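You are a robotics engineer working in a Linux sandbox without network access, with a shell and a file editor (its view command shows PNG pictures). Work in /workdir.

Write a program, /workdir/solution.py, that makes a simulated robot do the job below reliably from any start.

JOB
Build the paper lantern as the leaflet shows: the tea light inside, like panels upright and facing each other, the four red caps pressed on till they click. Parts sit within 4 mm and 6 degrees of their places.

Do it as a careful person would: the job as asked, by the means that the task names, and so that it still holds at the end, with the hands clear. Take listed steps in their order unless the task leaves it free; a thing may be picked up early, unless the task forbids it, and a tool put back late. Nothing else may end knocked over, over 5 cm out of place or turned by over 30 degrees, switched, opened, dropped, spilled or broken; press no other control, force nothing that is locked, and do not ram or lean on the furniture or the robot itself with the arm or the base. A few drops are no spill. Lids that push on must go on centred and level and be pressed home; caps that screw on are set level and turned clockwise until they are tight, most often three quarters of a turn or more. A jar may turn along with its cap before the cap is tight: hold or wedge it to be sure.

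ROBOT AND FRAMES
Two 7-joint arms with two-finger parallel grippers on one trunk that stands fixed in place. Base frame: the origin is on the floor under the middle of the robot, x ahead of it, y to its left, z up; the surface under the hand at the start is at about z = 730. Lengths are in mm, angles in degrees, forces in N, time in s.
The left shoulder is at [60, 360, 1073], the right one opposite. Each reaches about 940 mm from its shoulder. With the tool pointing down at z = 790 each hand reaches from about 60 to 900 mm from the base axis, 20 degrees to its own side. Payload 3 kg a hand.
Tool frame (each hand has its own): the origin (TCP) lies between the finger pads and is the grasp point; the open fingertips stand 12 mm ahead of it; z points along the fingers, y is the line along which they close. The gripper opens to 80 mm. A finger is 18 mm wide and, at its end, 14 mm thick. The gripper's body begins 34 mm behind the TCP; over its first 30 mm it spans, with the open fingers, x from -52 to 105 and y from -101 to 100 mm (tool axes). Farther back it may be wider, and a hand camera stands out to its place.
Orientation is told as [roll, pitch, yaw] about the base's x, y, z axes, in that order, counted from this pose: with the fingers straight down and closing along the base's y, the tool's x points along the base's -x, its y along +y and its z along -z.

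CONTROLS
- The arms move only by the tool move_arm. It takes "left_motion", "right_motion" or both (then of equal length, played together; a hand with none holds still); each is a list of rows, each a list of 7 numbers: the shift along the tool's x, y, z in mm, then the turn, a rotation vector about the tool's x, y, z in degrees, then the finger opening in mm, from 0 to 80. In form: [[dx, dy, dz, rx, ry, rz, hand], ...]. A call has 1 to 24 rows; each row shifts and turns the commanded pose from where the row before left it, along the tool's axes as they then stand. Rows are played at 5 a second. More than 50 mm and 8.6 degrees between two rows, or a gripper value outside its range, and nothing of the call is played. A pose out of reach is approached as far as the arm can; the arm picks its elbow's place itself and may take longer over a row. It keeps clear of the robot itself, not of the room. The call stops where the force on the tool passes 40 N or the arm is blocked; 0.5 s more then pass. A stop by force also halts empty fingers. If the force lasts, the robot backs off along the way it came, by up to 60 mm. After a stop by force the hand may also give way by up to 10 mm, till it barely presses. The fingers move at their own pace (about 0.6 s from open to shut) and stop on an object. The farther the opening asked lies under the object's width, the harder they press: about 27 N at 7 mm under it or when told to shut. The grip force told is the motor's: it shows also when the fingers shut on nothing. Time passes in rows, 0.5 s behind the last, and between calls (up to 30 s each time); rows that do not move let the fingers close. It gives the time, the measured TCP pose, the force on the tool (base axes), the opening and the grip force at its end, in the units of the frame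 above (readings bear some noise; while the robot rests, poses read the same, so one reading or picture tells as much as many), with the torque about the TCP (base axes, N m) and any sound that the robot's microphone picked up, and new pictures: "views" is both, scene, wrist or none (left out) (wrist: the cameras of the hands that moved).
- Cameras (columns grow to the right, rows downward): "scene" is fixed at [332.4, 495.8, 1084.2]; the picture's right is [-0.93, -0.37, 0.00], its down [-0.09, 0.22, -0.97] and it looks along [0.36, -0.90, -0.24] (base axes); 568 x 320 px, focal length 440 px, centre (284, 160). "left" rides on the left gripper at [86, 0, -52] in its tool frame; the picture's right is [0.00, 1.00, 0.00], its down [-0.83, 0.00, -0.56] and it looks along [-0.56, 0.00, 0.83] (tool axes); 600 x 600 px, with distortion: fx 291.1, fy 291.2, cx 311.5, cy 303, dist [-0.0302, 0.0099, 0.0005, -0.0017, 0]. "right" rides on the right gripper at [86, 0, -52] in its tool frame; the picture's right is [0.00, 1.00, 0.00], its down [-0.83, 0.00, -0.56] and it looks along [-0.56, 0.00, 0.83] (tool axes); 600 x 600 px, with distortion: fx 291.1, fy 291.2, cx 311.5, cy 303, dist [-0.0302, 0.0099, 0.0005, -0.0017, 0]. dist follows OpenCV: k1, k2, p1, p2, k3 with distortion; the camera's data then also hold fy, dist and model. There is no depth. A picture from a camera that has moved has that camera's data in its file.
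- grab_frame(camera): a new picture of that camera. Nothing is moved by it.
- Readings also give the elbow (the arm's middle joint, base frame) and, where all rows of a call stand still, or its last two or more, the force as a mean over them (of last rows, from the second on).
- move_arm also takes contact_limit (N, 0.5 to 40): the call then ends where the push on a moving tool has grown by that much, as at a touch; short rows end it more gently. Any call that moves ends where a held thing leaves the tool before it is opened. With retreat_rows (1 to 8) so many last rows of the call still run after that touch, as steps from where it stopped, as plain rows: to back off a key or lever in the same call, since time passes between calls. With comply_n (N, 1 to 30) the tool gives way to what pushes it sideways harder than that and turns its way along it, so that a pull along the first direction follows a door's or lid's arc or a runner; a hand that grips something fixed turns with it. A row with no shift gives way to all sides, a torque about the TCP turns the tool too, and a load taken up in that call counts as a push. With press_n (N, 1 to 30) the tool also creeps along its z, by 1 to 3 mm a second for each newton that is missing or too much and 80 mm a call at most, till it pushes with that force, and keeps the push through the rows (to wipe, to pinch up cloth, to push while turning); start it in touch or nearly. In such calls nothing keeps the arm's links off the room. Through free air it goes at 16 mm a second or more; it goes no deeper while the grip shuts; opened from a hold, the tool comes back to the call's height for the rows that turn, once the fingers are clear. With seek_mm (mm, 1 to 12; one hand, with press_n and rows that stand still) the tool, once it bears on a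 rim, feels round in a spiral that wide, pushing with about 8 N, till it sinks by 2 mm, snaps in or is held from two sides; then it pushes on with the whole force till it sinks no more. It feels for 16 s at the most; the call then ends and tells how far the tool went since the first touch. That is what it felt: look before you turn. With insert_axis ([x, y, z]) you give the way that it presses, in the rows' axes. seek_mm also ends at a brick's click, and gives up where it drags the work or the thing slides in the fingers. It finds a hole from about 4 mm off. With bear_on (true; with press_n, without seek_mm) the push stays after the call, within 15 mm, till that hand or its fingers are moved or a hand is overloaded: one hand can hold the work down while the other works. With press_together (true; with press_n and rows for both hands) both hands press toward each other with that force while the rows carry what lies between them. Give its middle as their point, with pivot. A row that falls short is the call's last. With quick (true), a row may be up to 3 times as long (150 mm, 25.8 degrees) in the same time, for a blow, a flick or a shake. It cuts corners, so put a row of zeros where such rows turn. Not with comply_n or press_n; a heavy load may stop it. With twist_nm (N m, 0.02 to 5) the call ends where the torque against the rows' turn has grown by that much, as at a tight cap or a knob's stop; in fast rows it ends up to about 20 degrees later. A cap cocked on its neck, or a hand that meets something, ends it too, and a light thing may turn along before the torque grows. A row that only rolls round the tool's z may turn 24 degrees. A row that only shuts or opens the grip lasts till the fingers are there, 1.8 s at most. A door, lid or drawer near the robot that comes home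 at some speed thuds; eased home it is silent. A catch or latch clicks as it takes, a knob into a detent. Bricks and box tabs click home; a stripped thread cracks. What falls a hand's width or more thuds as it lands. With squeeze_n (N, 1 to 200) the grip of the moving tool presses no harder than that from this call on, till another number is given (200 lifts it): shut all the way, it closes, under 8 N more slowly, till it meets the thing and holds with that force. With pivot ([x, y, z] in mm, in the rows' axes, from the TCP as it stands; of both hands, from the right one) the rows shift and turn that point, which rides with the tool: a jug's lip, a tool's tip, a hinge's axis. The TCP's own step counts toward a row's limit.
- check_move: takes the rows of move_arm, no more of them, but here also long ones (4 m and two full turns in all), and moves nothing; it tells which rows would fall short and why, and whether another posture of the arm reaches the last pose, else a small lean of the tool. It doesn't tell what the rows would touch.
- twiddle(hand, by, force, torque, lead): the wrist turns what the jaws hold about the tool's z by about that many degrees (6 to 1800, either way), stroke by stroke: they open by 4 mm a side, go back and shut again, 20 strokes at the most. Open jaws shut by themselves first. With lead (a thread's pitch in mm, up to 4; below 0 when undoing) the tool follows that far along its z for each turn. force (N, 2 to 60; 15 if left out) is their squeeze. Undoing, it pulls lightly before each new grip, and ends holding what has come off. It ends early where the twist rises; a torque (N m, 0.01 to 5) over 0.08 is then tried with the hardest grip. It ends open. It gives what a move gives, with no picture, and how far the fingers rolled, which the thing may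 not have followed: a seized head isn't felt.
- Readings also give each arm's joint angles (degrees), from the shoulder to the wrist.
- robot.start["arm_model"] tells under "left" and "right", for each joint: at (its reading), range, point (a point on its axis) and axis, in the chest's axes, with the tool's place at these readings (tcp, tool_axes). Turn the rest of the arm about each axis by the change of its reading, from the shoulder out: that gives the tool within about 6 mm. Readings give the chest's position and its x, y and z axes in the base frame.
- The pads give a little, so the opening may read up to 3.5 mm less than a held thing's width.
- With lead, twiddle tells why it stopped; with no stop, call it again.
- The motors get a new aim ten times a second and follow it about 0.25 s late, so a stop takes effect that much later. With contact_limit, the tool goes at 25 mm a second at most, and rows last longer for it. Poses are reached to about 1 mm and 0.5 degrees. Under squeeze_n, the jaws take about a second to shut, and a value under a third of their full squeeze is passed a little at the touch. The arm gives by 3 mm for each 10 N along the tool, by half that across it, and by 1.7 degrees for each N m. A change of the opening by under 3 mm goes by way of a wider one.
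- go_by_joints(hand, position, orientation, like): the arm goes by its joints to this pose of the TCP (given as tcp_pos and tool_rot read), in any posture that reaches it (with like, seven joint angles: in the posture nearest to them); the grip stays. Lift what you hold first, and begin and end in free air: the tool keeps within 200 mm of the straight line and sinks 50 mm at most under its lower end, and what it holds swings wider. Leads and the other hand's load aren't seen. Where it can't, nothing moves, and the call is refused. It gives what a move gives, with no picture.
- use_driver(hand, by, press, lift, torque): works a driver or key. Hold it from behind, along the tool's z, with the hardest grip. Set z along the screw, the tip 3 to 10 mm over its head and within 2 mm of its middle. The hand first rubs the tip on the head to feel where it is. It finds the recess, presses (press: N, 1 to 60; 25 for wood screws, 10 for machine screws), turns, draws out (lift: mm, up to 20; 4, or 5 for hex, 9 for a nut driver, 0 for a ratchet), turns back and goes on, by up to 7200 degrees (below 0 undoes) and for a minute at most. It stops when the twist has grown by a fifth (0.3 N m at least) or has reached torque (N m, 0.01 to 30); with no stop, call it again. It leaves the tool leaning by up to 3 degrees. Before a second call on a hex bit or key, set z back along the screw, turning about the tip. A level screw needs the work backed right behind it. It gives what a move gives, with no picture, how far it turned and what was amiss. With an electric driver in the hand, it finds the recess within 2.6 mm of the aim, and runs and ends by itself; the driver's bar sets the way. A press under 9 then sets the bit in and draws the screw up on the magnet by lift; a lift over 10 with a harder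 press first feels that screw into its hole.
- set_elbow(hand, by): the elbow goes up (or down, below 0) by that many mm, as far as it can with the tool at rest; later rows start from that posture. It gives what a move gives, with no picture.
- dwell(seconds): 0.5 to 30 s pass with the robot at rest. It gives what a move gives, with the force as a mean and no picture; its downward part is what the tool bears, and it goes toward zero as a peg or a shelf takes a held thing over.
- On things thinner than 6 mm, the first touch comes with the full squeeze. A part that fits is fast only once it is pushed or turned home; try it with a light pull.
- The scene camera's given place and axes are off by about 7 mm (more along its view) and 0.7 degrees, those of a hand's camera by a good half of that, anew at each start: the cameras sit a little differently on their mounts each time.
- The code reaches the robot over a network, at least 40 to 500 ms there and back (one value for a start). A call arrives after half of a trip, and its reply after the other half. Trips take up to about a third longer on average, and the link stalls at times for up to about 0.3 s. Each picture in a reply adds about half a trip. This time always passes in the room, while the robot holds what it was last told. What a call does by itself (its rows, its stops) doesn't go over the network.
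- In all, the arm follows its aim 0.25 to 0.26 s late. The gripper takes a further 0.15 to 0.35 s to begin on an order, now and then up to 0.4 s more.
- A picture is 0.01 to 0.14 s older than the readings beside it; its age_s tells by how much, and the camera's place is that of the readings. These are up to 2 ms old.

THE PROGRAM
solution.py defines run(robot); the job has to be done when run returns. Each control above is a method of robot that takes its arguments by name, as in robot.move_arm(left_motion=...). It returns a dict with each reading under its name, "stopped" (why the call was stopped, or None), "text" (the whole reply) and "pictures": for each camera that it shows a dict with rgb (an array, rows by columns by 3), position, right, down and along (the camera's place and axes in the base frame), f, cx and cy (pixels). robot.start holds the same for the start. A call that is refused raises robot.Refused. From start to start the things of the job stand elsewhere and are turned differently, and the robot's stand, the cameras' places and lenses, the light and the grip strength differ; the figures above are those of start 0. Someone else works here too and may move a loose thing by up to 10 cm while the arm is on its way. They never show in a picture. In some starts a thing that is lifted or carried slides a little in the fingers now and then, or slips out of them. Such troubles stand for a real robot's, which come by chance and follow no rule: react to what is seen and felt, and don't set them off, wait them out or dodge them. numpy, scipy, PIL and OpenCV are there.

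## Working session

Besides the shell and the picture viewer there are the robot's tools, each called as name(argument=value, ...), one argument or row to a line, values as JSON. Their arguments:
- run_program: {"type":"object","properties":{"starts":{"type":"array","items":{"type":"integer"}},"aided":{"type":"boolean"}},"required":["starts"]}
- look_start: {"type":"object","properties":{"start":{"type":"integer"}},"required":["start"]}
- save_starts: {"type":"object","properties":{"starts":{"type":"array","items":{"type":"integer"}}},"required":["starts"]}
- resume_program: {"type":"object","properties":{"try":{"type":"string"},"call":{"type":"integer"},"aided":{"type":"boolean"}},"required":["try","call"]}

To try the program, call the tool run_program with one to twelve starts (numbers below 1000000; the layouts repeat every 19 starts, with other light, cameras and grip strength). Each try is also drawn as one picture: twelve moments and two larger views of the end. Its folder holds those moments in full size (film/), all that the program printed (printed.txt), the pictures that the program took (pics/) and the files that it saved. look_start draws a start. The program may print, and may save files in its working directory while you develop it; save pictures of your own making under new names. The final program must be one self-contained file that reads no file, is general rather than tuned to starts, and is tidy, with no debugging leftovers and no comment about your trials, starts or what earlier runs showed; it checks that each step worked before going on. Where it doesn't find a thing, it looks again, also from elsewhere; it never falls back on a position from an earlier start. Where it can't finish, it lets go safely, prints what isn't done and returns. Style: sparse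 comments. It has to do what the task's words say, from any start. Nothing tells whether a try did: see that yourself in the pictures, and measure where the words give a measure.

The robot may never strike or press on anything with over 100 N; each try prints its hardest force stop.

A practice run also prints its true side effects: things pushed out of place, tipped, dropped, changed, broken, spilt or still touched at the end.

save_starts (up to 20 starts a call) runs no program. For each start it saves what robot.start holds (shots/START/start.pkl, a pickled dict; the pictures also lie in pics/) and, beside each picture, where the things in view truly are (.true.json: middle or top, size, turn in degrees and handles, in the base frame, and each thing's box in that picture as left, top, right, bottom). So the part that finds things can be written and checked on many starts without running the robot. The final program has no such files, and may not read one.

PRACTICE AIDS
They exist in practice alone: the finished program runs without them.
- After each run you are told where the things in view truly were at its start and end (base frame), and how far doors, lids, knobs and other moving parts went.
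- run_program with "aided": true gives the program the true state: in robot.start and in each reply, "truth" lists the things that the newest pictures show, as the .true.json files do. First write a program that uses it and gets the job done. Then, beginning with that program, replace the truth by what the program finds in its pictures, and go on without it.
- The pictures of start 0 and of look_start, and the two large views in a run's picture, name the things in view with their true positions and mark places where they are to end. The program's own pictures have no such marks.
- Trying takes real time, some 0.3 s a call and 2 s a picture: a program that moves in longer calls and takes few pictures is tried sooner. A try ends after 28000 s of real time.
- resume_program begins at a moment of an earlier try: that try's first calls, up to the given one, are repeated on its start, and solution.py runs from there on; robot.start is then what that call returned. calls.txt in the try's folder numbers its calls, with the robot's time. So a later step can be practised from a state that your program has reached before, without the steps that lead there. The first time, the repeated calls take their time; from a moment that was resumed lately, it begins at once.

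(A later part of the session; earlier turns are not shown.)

```bash
cd /workdir && cat src/g_hand.py
```

```text
# ---------------------------------------------------------------- handling

class Handler(Workshop):
    """Takes one part from where it is to a seat."""

    def plan(self, part, seats, limit=120.0):
        """The cheapest way to move the part to one of the seats that the arm also confirms."""
        solids = self.solids(part)
        barred = collections.defaultdict(list)
        for _ in range(5):
            best = None
            for bound in sorted({min(limit, 30), limit}):
                for (arm, extra), seat in itertools.product(((self.right, 0), (self.left, 10)), seats):
                    plan = plan_move(arm, part, seat, solids, (best.cost if best else bound) - extra, barred[arm, seat])
                    best = plan._replace(cost=plan.cost + extra) if plan else best
                if best:
                    break
            if best is None:
                return None
            take, leave = best.take.tool, best.leave.tool
            self.ready(best.arm)
            if best.arm.can([raised(take, 25), take, raised(leave, best.seat.entry + 14), leave]):
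                return best
            note("cannot", best.arm.side, best.arm.split(take), best.arm.split(leave))  #D
            barred[best.arm, best.seat].append(best.grip)
        return None

    def confirm(self, arm, part, search):
        if not self.refit(part, [self.look(arm)], search):
            part.lost = True
            raise Trouble(f"the {part.name} is not where it was")

    def confirm_base(self, views):
        quality, shown = agreement(self.base.shape, self.base.pose, self.among(views, self.base))
        note("base seen", quality, shown)  #D
        if shown >= 25 and quality < 0.3:
            self.base.lost = True
            raise Trouble("the base is not where it was")

    def pick(self, plan):
        """Takes the part, looking twice on the way in."""
        arm, part, take = plan.arm, plan.part, plan.take
        note("PICK", part.name, arm.side, plan.cost, arm.split(take.tool), take.opening, arm.split(plan.leave.tool))  #D
        planned, edge_on = part.middle, part.kind == "panel"
        grip = inv(part.pose) @ take.tool @ at(0, -arm.midway, 0)
        clear = part.top - take.tool[2, 3] + 18
        if edge_on and self.face(arm, part):
            self.confirm(arm, part, 12)
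        above = arm.over(part.pose @ grip, clear + 35, backed)
        if not self.travel(arm, above, max(take.opening, 44)):
            self.park(arm)
            arm.set_fingers(take.opening)
            if not self.travel(arm, above):
                arm.setbacks.append(take.tool)
                raise Trouble(f"no way leads to the {part.name}")
        if not edge_on:
            self.confirm(arm, part, 12)
        if norm(part.middle - planned) > (8 if edge_on else 4):
            raise Trouble(f"the {part.name} has shifted")
        arm.opening = float(take.opening)
        arm.go(arm.over(part.pose @ grip, clear + 3, backed), pace=20.0)
        if not edge_on:
            self.confirm(arm, part, 4)
        goal = part.pose @ grip
        arm.align(arm.over(goal, clear, backed), within=0.9)
        if arm.go(backed(goal, 2.5), pace=5.0, contact_limit=5):
            arm.rise(clear + 10)
            arm.setbacks.append(take.tool)
            part.lost = True
            raise Trouble(f"the fingers met something beside the {part.name}")
        arm.align(goal, within=0.4)
        self.grasp(arm, part, GRIPS[part.kind][plan.grip][1])

    def grasp(self, arm, part, grip):
        """Shuts the fingers round the part and lifts it."""
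        opening = arm.opening
        arm.set_fingers(0)
        note("gripped", arm.gap, arm.read("wrist_force"))  #D
        if not max(part.width - 4.5, 1.5) < arm.gap < part.width + 1.5:
            self.let_go(arm, part, opening)
            part.lost = True
            raise Trouble(f"the fingers missed the {part.name}")
        arm.load, arm.hold = part, at(0, arm.midway, 0) @ inv(grip)
        part.seat, part.clicked = None, False
        self.listen()
        if arm.rise(25, 8.0):
            raise Trouble(f"the {part.name} did not come free")

    def measure_hold(self, arm, watched):
        """Fits the held part to fresh pictures, as it may have slid in the fingers. The other hand may watch too."""
        part, helper, views = arm.load, self.other(arm), []
        if watched and self.face(helper, part, ranges=(240, 300, 360)):
            views.append(self.look(helper))
        views.append(self.look(arm))
        self.park(helper)
        if not self.base.lost:
            self.confirm_base(views)
        views = [view.within(arm.pose) for view in self.among(views, part)]
        sag = ry(math.degrees(math.atan2(-arm.pose[2, 0], -arm.pose[2, 2])))
        spread, good = (4, 1, 4, 0.7, 4, 0.7), 0.8
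        if part.kind == "cap":
            # One camera can hardly tell how far off a cap is, and things slide downward.
            spread, good = (2 if watched else 0.25, 1, 3, 0, 2, 0), 0.62
        hold, quality = locate(part.shape, arm.hold, views, sag, {1: span(2.5, 0.25), 2: np.arange(5.0)}, spread, 4)
        first = quality  #D
        for turn in (0, 16):
            if quality < good:
                grid = {0: span(10, 1), 2: np.arange(-8.0, 25), 4: span(turn, 1)}
                other, better = locate(part.shape, arm.hold, views, sag, grid, spread, 8)
                if better > quality + 0.06:
                    hold, quality = other, better
        note("hold", part.name, six(hold @ inv(arm.hold)), first, quality, arm.gap)  #D
        show(part, hold, views)  #D
        if quality >= SURE:
            arm.hold, part.pose = hold, arm.pose @ hold
        if quality >= 0.7 and part.kind != "frame":
            arm.midway = -inv(hold)[1, 3]

    def sink(self, arm, seat, entry, seek):
        """Lets the held part down with a light push, and tells whether it got to the bottom."""
        def height():
            return arm.load.pose[2, 3] - seat[2, 3]

        for _ in range(8):
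            before = height()
            if 20 < before < entry - 5:
                arm.go(raised(arm.pose, 5 - before), pace=5.0, contact_limit=8, comply_n=3)
            arm.press(5, 10)
            note("sunk", six(inv(seat) @ arm.load.pose), arm.read("wrist_force"))  #D
            if arm.read("wrist_force")[2] < 2.5 and before - height() > 1.5 and height() > -3:
                continue
            if height() < 3:
                return True
            if before - height() > 1.5:
                continue
            if not seek or height() < entry - 6:
                return False
            seek = False
            arm.press(8, 10, seek_mm=4)
            note("sought", six(inv(seat) @ arm.load.pose), arm.read("wrist_force"))  #D
        return False

    def put(self, arm, seat, pose, opening):
        """Carries the held part over the seat, lines it up with `pose`, lets it in and lets go."""
        part = arm.load
        between_pins = part.kind == "panel" and seat.final
        over = seat.entry + (PIN + 8 if between_pins else 14)
        if not self.travel(arm, arm.over(pose @ inv(arm.hold), over)):
            arm.setbacks.append(pose @ inv(arm.hold))
            raise Trouble(f"no way leads to the place for the {part.name}")
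        foot = (0, 0, -TENON if part.kind == "post" else 0)
        for attempt in range(6):
            self.measure_hold(arm, part.kind == "panel" or attempt > 0)
            goal, tip = pose @ inv(arm.hold), carry(arm.hold, foot)
            if between_pins:
                arm.align(arm.over(goal, over - 3), tip, 0.8)
                arm.go(raised(goal, seat.entry + 3), pace=5.0, contact_limit=3)
            arm.align(raised(goal, seat.entry + 3), tip, 0.3 if seat.entry else 1.0)
            note("aligned", six(inv(pose) @ part.pose), arm.read("wrist_force"))  #D
            if self.sink(arm, pose, seat.entry, attempt in (2, 4)):
                break
            arm.rise(over - (part.pose[2, 3] - pose[2, 3]), 8.0)
        else:
            self.base.lost = seat.final
            raise Trouble(f"the {part.name} did not go in")
        if part.kind == "cap" and seat.final:
            self.click(arm, part, (8, 11, 14))
        self.let_go(arm, part, opening)
        self.listen(part if seat.final else None)
        self.check(arm, part, seat, pose)

    def click(self, arm, cap, forces):
        """Presses harder and harder till the cap is heard to snap, then eases off."""
        for force in forces:
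            self.listen(cap)
            if not cap.clicked:
                arm.press(force, 6)
                note("cap", force, arm.pose[2, 3] - self.base.pose[2, 3], arm.read("wrist_force"))  #D
        arm.press(2, 5)
        self.listen(cap)

    def listen(self, cap=None):
        """A snap is the cap at hand going home. A pop may be any cap coming loose."""
        for sound in self.state["sounds"]:
            if sound == "snap" and cap:
                cap.clicked = True
            elif sound == "pop":
                for other in self.caps:
                    other.clicked = False
        self.state["sounds"] = []

    def let_go(self, arm, part, opening):
        arm.load = None
        arm.set_fingers(opening)
        arm.rise(max(part.top - arm.pose[2, 3], 0) + 40, 12.0)

    def check(self, arm, part, seat, pose):
        """Looks whether the part sits on its seat, from a second place if the first look doesn't show it."""
        part.pose = pose
        if part.kind == "panel":
            self.face(arm, part)
        views = [self.look(arm)]
        seen = self.refit(part, views, 4, (2, 2, 2, 2, 2, 2))
        if not seen or any(np.greater(part.miss(seat.pose), (2.5, 3.5))):
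            part.pose = pose
            if self.face(arm, part, unlike=views):
                views.append(self.look(arm))
            seen = self.refit(part, views, 6, (3, 3, 3, 3, 3, 3))
        note("LEFT", part.name, six(inv(pose) @ part.pose), seen)  #D
        if not seen:
            part.lost = True
            raise Trouble(f"the {part.name} is not where it was put")
        if seat.final and any(np.greater(part.miss(seat.pose), (3.5, 5))):
            raise Trouble(f"the {part.name} does not sit right")
        part.seat = seat if seat.final else None

    def carry_out(self, plan):
        self.pick(plan)
        self.put(plan.arm, plan.seat, plan.leave.part, plan.leave.opening)

    def rests(self, part, tips=(0,), avoiding=()):
        """Free places outside the lantern where the part rests safely, tipped by one of these angles. Best first.
        A panel on its side is too long for its rack, so it stands there with one corner dipped into the slot."""
        others = self.solids(part)[len(FIXTURES):]
        seats = []
        for tip, dip in itertools.product(tips, (0, -11, 11)):
            if bool(dip) != (part.kind == "panel" and abs(tip) == 90):
                continue
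            tipped = ry(tip + dip)
            if tip:
                lowest = carry(tipped, part.shape.corners)[:, 2].min()
                tipped = at(-carry(tipped, part.shape.middle)[0] - 0.7 * dip, 0, -lowest) @ tipped
            if part.kind in RACKS and (part.kind == "panel" or not tip):
                slots, entry = RACKS[part.kind]
                places = [self.board @ slot @ tipped for slot in slots]
                seats += [Seat(T, entry, False) for T in places if clearance(part.posed(T).solids(), others) > 3]
            else:
                solids = [*self.solids(part)[2:], *avoiding]
                places = [self.board @ at(x, y, -BASE_HEIGHT) @ rz(90) @ tipped
                          for x in (-170, -145) for y in range(-200, 101, 20)]
                places.sort(key=lambda T: 0.02 * norm(T[:3, 3] - part.middle)
                            - clearance(part.posed(T).solids(), solids, 60))
                seats += [Seat(T, 0, False) for T in places[:2]]
        return seats

    def set_aside(self, arm):
        """Puts the held part down in a safe place."""
        part = arm.load
        self.park(self.other(arm))
        solids, grip = self.solids(part), inv(arm.hold)
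        for seat in self.rests(part, (0, 90, -90, 180)[:dict(frame=1, panel=4).get(part.kind, 3)]):
            leave = roomiest(arm, stances(arm, part, seat.pose, grip, seat.entry + 14), part.width, solids, 200)
            if leave and arm.load:
                try:
                    return self.put(arm, seat, leave.part, leave.opening)
                except Trouble as trouble:
                    print(trouble)
        if arm.load:
            depth = carry(part.pose, part.shape.corners)[:, 2].min() - self.floor(part.middle[None])[0]
            arm.go(raised(arm.pose, -depth), pace=5.0, contact_limit=4)
            self.let_go(arm, part, part.width + 13)
            part.lost = True
```

```bash
cd /workdir && cat src/f_job.py
```

```text
# ---------------------------------------------------------------- looking round

TABLE_LEVEL = 730.0
SURE = 0.55
# Views of the base: yaw, tilt, distance, and how far aside and below it lies in the picture.
RIGHT_LOOKS = ((0, -28, 240, 0, 40), (0, 8, 240, 60, 0), (-70, 25, 200, 0, 0), (-75, 0, 240, -60, 10),
               (20, -10, 165, 0, 10), (90, 0, 220, 50, 20))
LEFT_LOOKS = ((-10, -30, 270, 30, 30), (-25, -15, 330, -40, 0), (-20, -38, 230, 0, 30), (-50, -20, 340, 0, 0))
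# Views of the table: the point looked at, in the base's frame, then yaw and tilt.
LOOKOUTS = ((0, -250, 0, 10), (-20, 210, 90, 15), (-40, 200, 10, 0), (-220, -20, 0, 25), (40, 0, -60, 20),
            (-200, -280, -30, 20), (40, 90, 100, 25), (-220, 240, 45, 20), (60, -160, 60, 20), (60, 240, 50, -10))


def base_in(view):
    """The base's pose from one picture alone, or None."""
    shape = SHAPES["base"]
    silhouette = Silhouette(shape, [view.within(np.eye(4), [box((0, 3000), (-3000, 3000), (0, TABLE_LEVEL))])], [])
    points = np.mgrid[350:1050:8, -750:450:8, TABLE_LEVEL + 35:TABLE_LEVEL + 36].reshape(3, -1).T
    best, needed = None, 0.8
    for peak in silhouette.peaks(points, 16):
        T = silhouette.climb(np.array([at(*peak) @ rz(yaw) for yaw in span(40, 2)]), (1, 1, 0, 0, 0, 1))[0][0]
        T = T @ rz(wrap(heading(T[:3, 0]), 90) - heading(T[:3, 0]))
        grid = {0: span(9, 1.5), 1: span(9, 1.5), 5: span(7, 1.75)}
        pose, quality = locate(shape, T, [view], T, grid, (5, 5, 8, 0, 0, 3), 3)
        note("base", quality)  #D
        if quality > needed:
            best, needed = pose, quality
    return best


class Workshop:
    """Knows where the parts are, and finds them again."""

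    def __init__(self, robot):
        self.state = dict(robot.start, sounds=[])
        self.right, self.left = (Arm(robot, self.state, side) for side in ("right", "left"))
        self.base = Part("base", "base")
        self.parts = [self.base]
        self.board = self.built_on = None
        self.shoved = []
        self.prints = collections.defaultdict(list)

    def other(self, arm):
        return self.left if arm is self.right else self.right

    def solids(self, *without):
        if self.board is None:
            return []
        known = [part for part in self.parts if part.pose is not None and part not in without]
        return moved(self.board, FIXTURES) + [solid for part in known for solid in part.solids()]

    def obstacles(self, arm, *without):
        other = [(B, half + 12) for B, half in self.other(arm).solids()]
        return self.solids(arm.load, *without) + other

    def floor(self, points):
        """The height of the board or the table under each point."""
        below = np.c_[points[:, :2], np.full(len(points), self.board[2, 3] - BASE_HEIGHT - 4)]
        off_board = distances(below, moved(self.board, [BOARD])) > 0
        return self.board[2, 3] - BASE_HEIGHT - BOARD_THICK * off_board

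    def look(self, arm):
        view = arm.look()
        view.blocks += self.other(arm).solids()
        return view

    def among(self, views, part):
        solids = self.solids(part)
        return [view.within(np.eye(4), solids) for view in views]

    def travel(self, arm, goal, opening=None, untwist=True):
        """Moves the hand clear of all known things, and tells whether it got there."""
        if untwist:
            self.untwist(arm)
        opening = arm.opening if opening is None or arm.load else opening
        for margin, care in ((3, {}), (0, dict(pace=10.0, contact_limit=8))):
            path = arm.route(goal, self.obstacles(arm), opening, margin)
            if path:
                arm.opening = float(opening)
                note("cramped route", arm.side) if care else 0  #D
                return not arm.go(*path, **care)
        return False

    def park(self, arm, ahead=350):
        goal = at(*arm.shoulder + (ahead, 70 * arm.sign, 0)) @ down()
        if norm(arm.pose[:3, 3] - goal[:3, 3]) > 30 and not self.travel(arm, goal, untwist=False):
            arm.go(arm.over(arm.pose, max(0, goal[2, 3] - 40 - arm.pose[2, 3])), goal, contact_limit=10)
        return goal

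    def untwist(self, arm):
        """Takes a wound-up arm back to its natural posture, high over the table."""
        if arm.twisted and not arm.load:
            note("untwist", arm.side, arm.read("joint angles"))  #D
            place = self.park(arm, 500)[:3, 3]
            if arm.pose[2, 3] > place[2] - 80:
                arm.command(arm.robot.set_elbow, hand=arm.side, by=200)
                arm.command(arm.robot.go_by_joints, hand=arm.side, position=place.tolist(), orientation=[0, 0, 0],
                            like=NATURAL_POSTURE)

    def ready(self, arm):
        self.park(self.other(arm))
        self.untwist(arm)

    def face(self, arm, part, unlike=(), ranges=(190, 240, 300)):
        """Brings the arm's camera to a clear view of the part, from a side other than the `unlike` views."""
        points = carry(part.pose, part.shape.skin[::1 + len(part.shape.skin) // 40])
        sight = self.solids(part) + self.other(arm).solids()
        solids = self.obstacles(arm)
        yaw_now = arm.split(arm.pose)[5]
        other = self.other(arm).track(self.other(arm).pose)
        options = []
        for yaw, tilt, distance in itertools.product(range(-180, 180, 15), (-45, -30, -15, 0, 15, 30), ranges):
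            T = arm.facing(part.middle, yaw, tilt, distance)
            if not arm.reaches(T, EASY + 10) or cdist(arm.track(T), other).min() < 200:
                continue
            eye = (T @ arm.mount)[:3, 3]
            line = unit(eye - part.middle)
            cost = 60 * hidden(eye, points, sight, 0, 3).mean() + 0.06 * distance + 0.1 * abs(tilt)
            cost += 0.03 * abs(arm.split(T)[5] - yaw_now)
            cost += sum(120 * max(0, line @ unit(view.eye[:3, 3] - part.middle) - 0.75) for view in unlike)
            if part.kind == "panel":
                cost += 70 * max(0, 0.65 - abs(line @ part.pose[:3, 1]))
            options.append((cost, T))
        roomy = (T for _, T in sorted(options, key=lambda o: o[0]) if arm.room(T, solids, 80) >= 22)
        return any(self.travel(arm, T, 80) for T in itertools.islice(roomy, 6))

    def find_base(self):
        arm = self.right
        for ahead, aside in ((500, 130), (480, -80), (430, 330), (380, 130)):
            if self.travel(arm, at(*arm.shoulder + (ahead, aside, 10)) @ down(0, 12), 80):
                view = self.look(arm)
                self.board = self.base.pose = base_in(view)
                if self.board is not None:
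                    self.base.lost = False
                    return view
        raise Trouble("the base was not found")

    def calibrate(self, arm, looks):
        """Measures how the arm's camera sits and what its tint is. The first arm also fixes the base's pose."""
        views, before = [], self.base.pose
        for yaw, tilt, *place in looks:
            T = arm.facing(before[:3, 3], yaw + heading(before[:3, 0]), tilt, *place)
            if arm.reaches(T) and arm.room(T, self.obstacles(arm), 80) >= 20 and self.travel(arm, T, 80):
                views.append(self.look(arm))
        if len(views) < 2:
            raise Trouble(f"the {arm.side} camera could not get a look at the base")
        clear = self.among(views, self.base)
        arm.offset, pose, qualities = calibrate(clear, before, arm is self.left)
        note("calibrated", arm.side, six(arm.offset), six(pose), qualities)  #D
        if np.median(qualities) < 0.75:
            raise Trouble(f"the {arm.side} camera's pictures do not agree on the base")
        if arm is self.right:
            self.board = self.built_on = pose
            for part in self.parts:
                if part.pose is not None:
                    part.pose = pose @ inv(before) @ part.pose
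        board = carry(pose, [(x, y, -BASE_HEIGHT) for x in range(-190, 120, 12) for y in range(-170, 120, 12)])
        shades = [sample(v.chroma(), v.project(board))[v.sees(board)] for v in self.among(views, None)]
        arm.tint = np.median(np.vstack(shades), 0) - BOARD_CHROMA
        return [arm.correct(view) for view in views]

    def refit(self, part, views, search=6.0, spread=(3, 3, 0.5, 0.7, 0.7, 2)):
        """Fits the part near where it is thought to be, and tells whether it is there."""
        views = self.among(views, part)
        pivot, grid = at(*part.middle), {0: span(search, 1), 1: span(search, 1)}
        racked = [T for T in self.board @ np.array(PANEL_SLOTS) if part.kind == "panel"
                  and norm(carry(inv(T), part.middle) - 50 * UP) < 14 and abs(T[:3, 1] @ part.pose[:3, 1]) > 0.99]
        if racked:
            pivot, grid = racked[0], {0: span(8, 1), 3: span(5, 0.5)}
            spread = (3, 0.7, 1.5, 2, 2, 0.7) if part.fallen else (3, 0.7, 0.4, 2, 0.3, 0.7)
        pose = refine(part.shape, part.pose, views, pivot, spread)
        quality = agreement(part.shape, pose, views)[0]
        if quality < 0.72 or racked:
            pose, quality = max((pose, quality), locate(part.shape, part.pose, views, pivot, grid, spread, 3),
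                                key=lambda f: f[1])
        note("refit", part.name, six(inv(pivot) @ pose @ inv(part.pose) @ pivot), quality)  #D
        show(part, pose, views)  #D
        if quality >= SURE:
            part.pose, part.lost = pose, False
        return quality >= SURE

    def search(self, part, views, near=None, standing=False):
        """The part's likely poses with their agreement, all over the table or near a point."""
        shape, views = part.shape, self.among(views, part)
        wooden = shape.colour == "brown"
        unlike = [other for other in self.parts if other is part or (other.shape.colour == "brown") != wooden]
        alike = moved(self.board, [LEAFLET, BACKDROP] + STANDS * wooden) + self.solids(*unlike)[len(FIXTURES):]
        silhouette = Silhouette(shape, views, alike)

        def guesses(point):
            if standing:
                poses = np.array([at(*point) @ rz(yaw) for yaw in range(0, 90, 2)])
            else:
                turns = Rotation.random(500, 0).as_rotvec(degrees=True)
                poses = at(*point) @ steps_of(np.c_[np.zeros_like(turns), turns])
            poses, fills = silhouette.climb(poses @ at(*-shape.middle), (1, 1, 1, not standing, not standing, 1))
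            poses = list(poses[fills > max(0.03, 0.6 * fills[0])])
            if poses and part.turns == ROUND:
                middle = carry(poses[0], shape.middle)
                poses.insert(0, at(*middle[:2], self.floor(middle[None])[0]))
            return poses

        if near is None:
            points = carry(self.board, np.mgrid[-400:200:7, -520:520:7, -30:130:9].reshape(3, -1).T)
            borne = distances(points, self.solids(part)) < 0.8 * shape.size + 8
            groups = map(guesses, silhouette.peaks(points[borne], 5))
            if part.kind == "post" and not standing:
                groups = [self.across_base(shape, views), *groups]
        else:
            groups = [[part.pose, *guesses(near)]]
        for poses in filter(None, groups):
            pose, quality = self.best_fit(part, poses, views, standing)
            cover = silhouette.score(pose[None], of_shown=True)[0]
            note("cover", cover)  #D
            if cover > -0.05 and self.may_rest(part, pose):
                yield pose, quality

    def may_rest(self, part, pose):
        """Whether the part would neither float nor be sunk into the floor at that pose."""
        points = carry(pose, part.shape.corners)
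        return ((points[:, 2] - self.floor(points)).min() > -7 - BOARD_THICK * (part.kind == "panel")
                and clearance(part.posed(pose).solids(), self.solids(part)) < 7)

    def across_base(self, shape, views):
        """Where a post might lie on the base. Their colour is the same, so only edges can tell."""
        shifts = np.array([at(along, across) for along in span(72, 8) for across in span(66, 2)])
        found = []
        for yaw in range(0, 180, 3):
            axes = self.base.pose @ at(0, 0, 10) @ rz(yaw)
            lying = ry(90) @ at(*-shape.middle)
            poses = axes @ shifts @ lying
            score = scores(shape, axes @ at(0, 40) @ lying, views, poses, 1.5)
            found.append((score.max(), poses[score.argmax()]))
        return [pose for _, pose in sorted(found, key=lambda f: -f[0])[:8]]

    def best_fit(self, part, poses, views, standing):
        """Fits the edges from each distinct pose, and the opposite one, and keeps the best."""
        shape, fits, tried = part.shape, [], []
        middle = at(*shape.middle)
        if not standing:
            poses = [T @ middle @ rx(turn) @ inv(middle) for T in poses for turn in (0, 180)]
        for T in poses:
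            if len(tried) < (3 if standing else 24) and all(
                    np.greater(part.posed(T).miss(other), (3, 400 / (shape.size + 8))).any() for other in tried):
                tried.append(T)
                pivot = at(*carry(T, shape.middle))
                spread = (4, 4, 4, 1, 1, 4) if standing else (4, 4, 4, 8, 8, 8)
                T = locate(shape, T, views, pivot, {axis: span(4, 2) for axis in range(3)}, spread, 1)[0]
                T = refine(shape, T, views, pivot, spread)
                fits.append((T, agreement(shape, T, views)[0]))
        pose, quality = max(fits, key=lambda fit: fit[1] + 0.03 * (lean(fit[0]) < 10) + self.may_rest(part, fit[0]))
        note("search", part.name, carry(pose, shape.middle), pose[:3, 2], quality, sorted((round(f[1], 2), round(lean(f[0]))) for f in fits)[::-1][:5])  #D
        show(part, pose, views)  #D
        return pose, quality

    def examine(self, part, needed=SURE):
        """Measures the part's pose closely from several sides, and tells whether it is there."""
        arm, views = self.left if part.middle[1] > 130 else self.right, []
        self.park(self.other(arm))
        for _ in range(3):
            if self.face(arm, part, views, (part.shape.size + 130, 240, 300)):
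                views.append(self.look(arm))
        for pose, quality in self.search(part, views, part.middle) if views else ():
            if quality >= needed:
                self.settle(part, pose)
                if part.kind == "panel":
                    self.tell_top(part, views)
                return True
        return False

    def settle(self, part, pose):
        """Takes the pose over. A round part is turned to have its y level, and the base takes its load along."""
        if part.turns == ROUND:
            pose = pose @ rz(heading(-pose[2, :2]))
        if part is self.base:
            pose = at(*pose[:2, 3], self.board[2, 3]) @ rz(heading(self.board[:3, 0]) + wrap(
                heading(pose[:3, 0]) - heading(self.board[:3, 0]), 90))
            change = pose @ inv(self.built_on)
            for other in self.parts:
                if other.seat:
                    other.pose, other.seat = change @ other.pose, Seat(change @ other.seat.pose, other.seat.entry)
            self.built_on = pose
        part.pose, part.lost = pose, False

    def tell_top(self, panel, views):
        """Turns the panel's pose over if its print shows that it is the other way up."""
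        papers = [paper_in(view, panel.pose) for view in self.among(views, panel)]
        same, flipped = (np.sum(np.sort([likeness(paper[::way], known) for paper in papers
                                         for known in self.prints[panel.name]])[-3:]) for way in (1, -1))
        note("top", same / 3, flipped / 3)  #D
        if flipped > same:
            panel.pose = panel.pose @ at(0, 0, PANEL_HEIGHT) @ rx(180)

    def look_out(self, x, y, yaw, tilt):
        self.park(self.left)
        T = self.right.facing(carry(self.board, (x, y, -BASE_HEIGHT)), yaw, tilt, 380)
        return [self.look(self.right)] if self.right.reaches(T) and self.travel(self.right, T, 80) else []

    def find(self, part):
        """Looks where the part was, then from more and more places, till it is found."""
        if part.pose is not None and self.examine(part):
            return
        part.pose, part.lost, views = None, True, []
        for count, lookout in enumerate(LOOKOUTS, 1):
            views += self.look_out(*lookout)
            if views and count in (5, len(LOOKOUTS)):
                for part.pose, _ in sorted(self.search(part, views), key=lambda fit: -fit[1])[:3]:
                    if self.examine(part, SURE + 0.12 * (count == 5)):
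                        return
                part.pose = None
        raise Trouble(f"the {part.name} was not found")

    def survey(self):
        self.park(self.left)
        overview = self.find_base()
        B = self.base.pose
        self.posts = [Part("post", "post", B @ slot) for slot in POST_SLOTS]
        self.panels = [Part("panel", "panel", B @ slot) for slot in PANEL_SLOTS]
        self.frame = Part("frame", "top frame", B @ FRAME_SLOT)
        self.light = Part("light", "tea light")
        self.caps = [Part("cap", "cap") for _ in range(4)]
        self.parts += [*self.posts, *self.panels, self.frame, self.light, *self.caps]

        views = self.calibrate(self.right, RIGHT_LOOKS) + [self.right.correct(overview)]
        for lookout in LOOKOUTS[:3]:
            views += self.look_out(*lookout)
        self.park(self.right)
        views += self.calibrate(self.left, LEFT_LOOKS)
        self.park(self.left)

        for part in self.parts[1:]:
            if part.pose is None or not self.refit(part, views, 4, (2, 2, 0.3, 2, 2, 2)):
                fits = self.search(part, views, standing=True)
                part.pose = next((pose for pose, quality in fits if quality >= SURE), None)
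                part.lost = part.pose is None
        for panel in self.panels:
            if panel.lost:
                self.find(panel)
                views += [self.look(self.right), self.look(self.left)]
            self.read_print(panel, views)
        note([(p.name, six(inv(self.base.pose) @ p.pose)) for p in self.parts if not p.lost])  #D

    def read_print(self, panel, views):
        """Names an upright panel by its colour, and remembers how its print looks."""
        points, views = carry(panel.pose, PAPER[::4, ::4].reshape(-1, 3)), self.among(views, panel)
        shares = {"red": 0.0, "blue": 0.0}
        for view, colour in itertools.product(views, shares):
            squareness = (unit(view.eye[:3, 3] - panel.middle) @ panel.pose[:3, 1]) ** 2
            shares[colour] += squareness * sample(view.mask(colour), view.project(points))[view.sees(points)].sum()
        panel.name = "blossom panel" if shares["red"] > shares["blue"] else "wave panel"
        self.prints[panel.name] += sorted((paper_in(view, panel.pose) for view in views), key=norm)[-3:]
```

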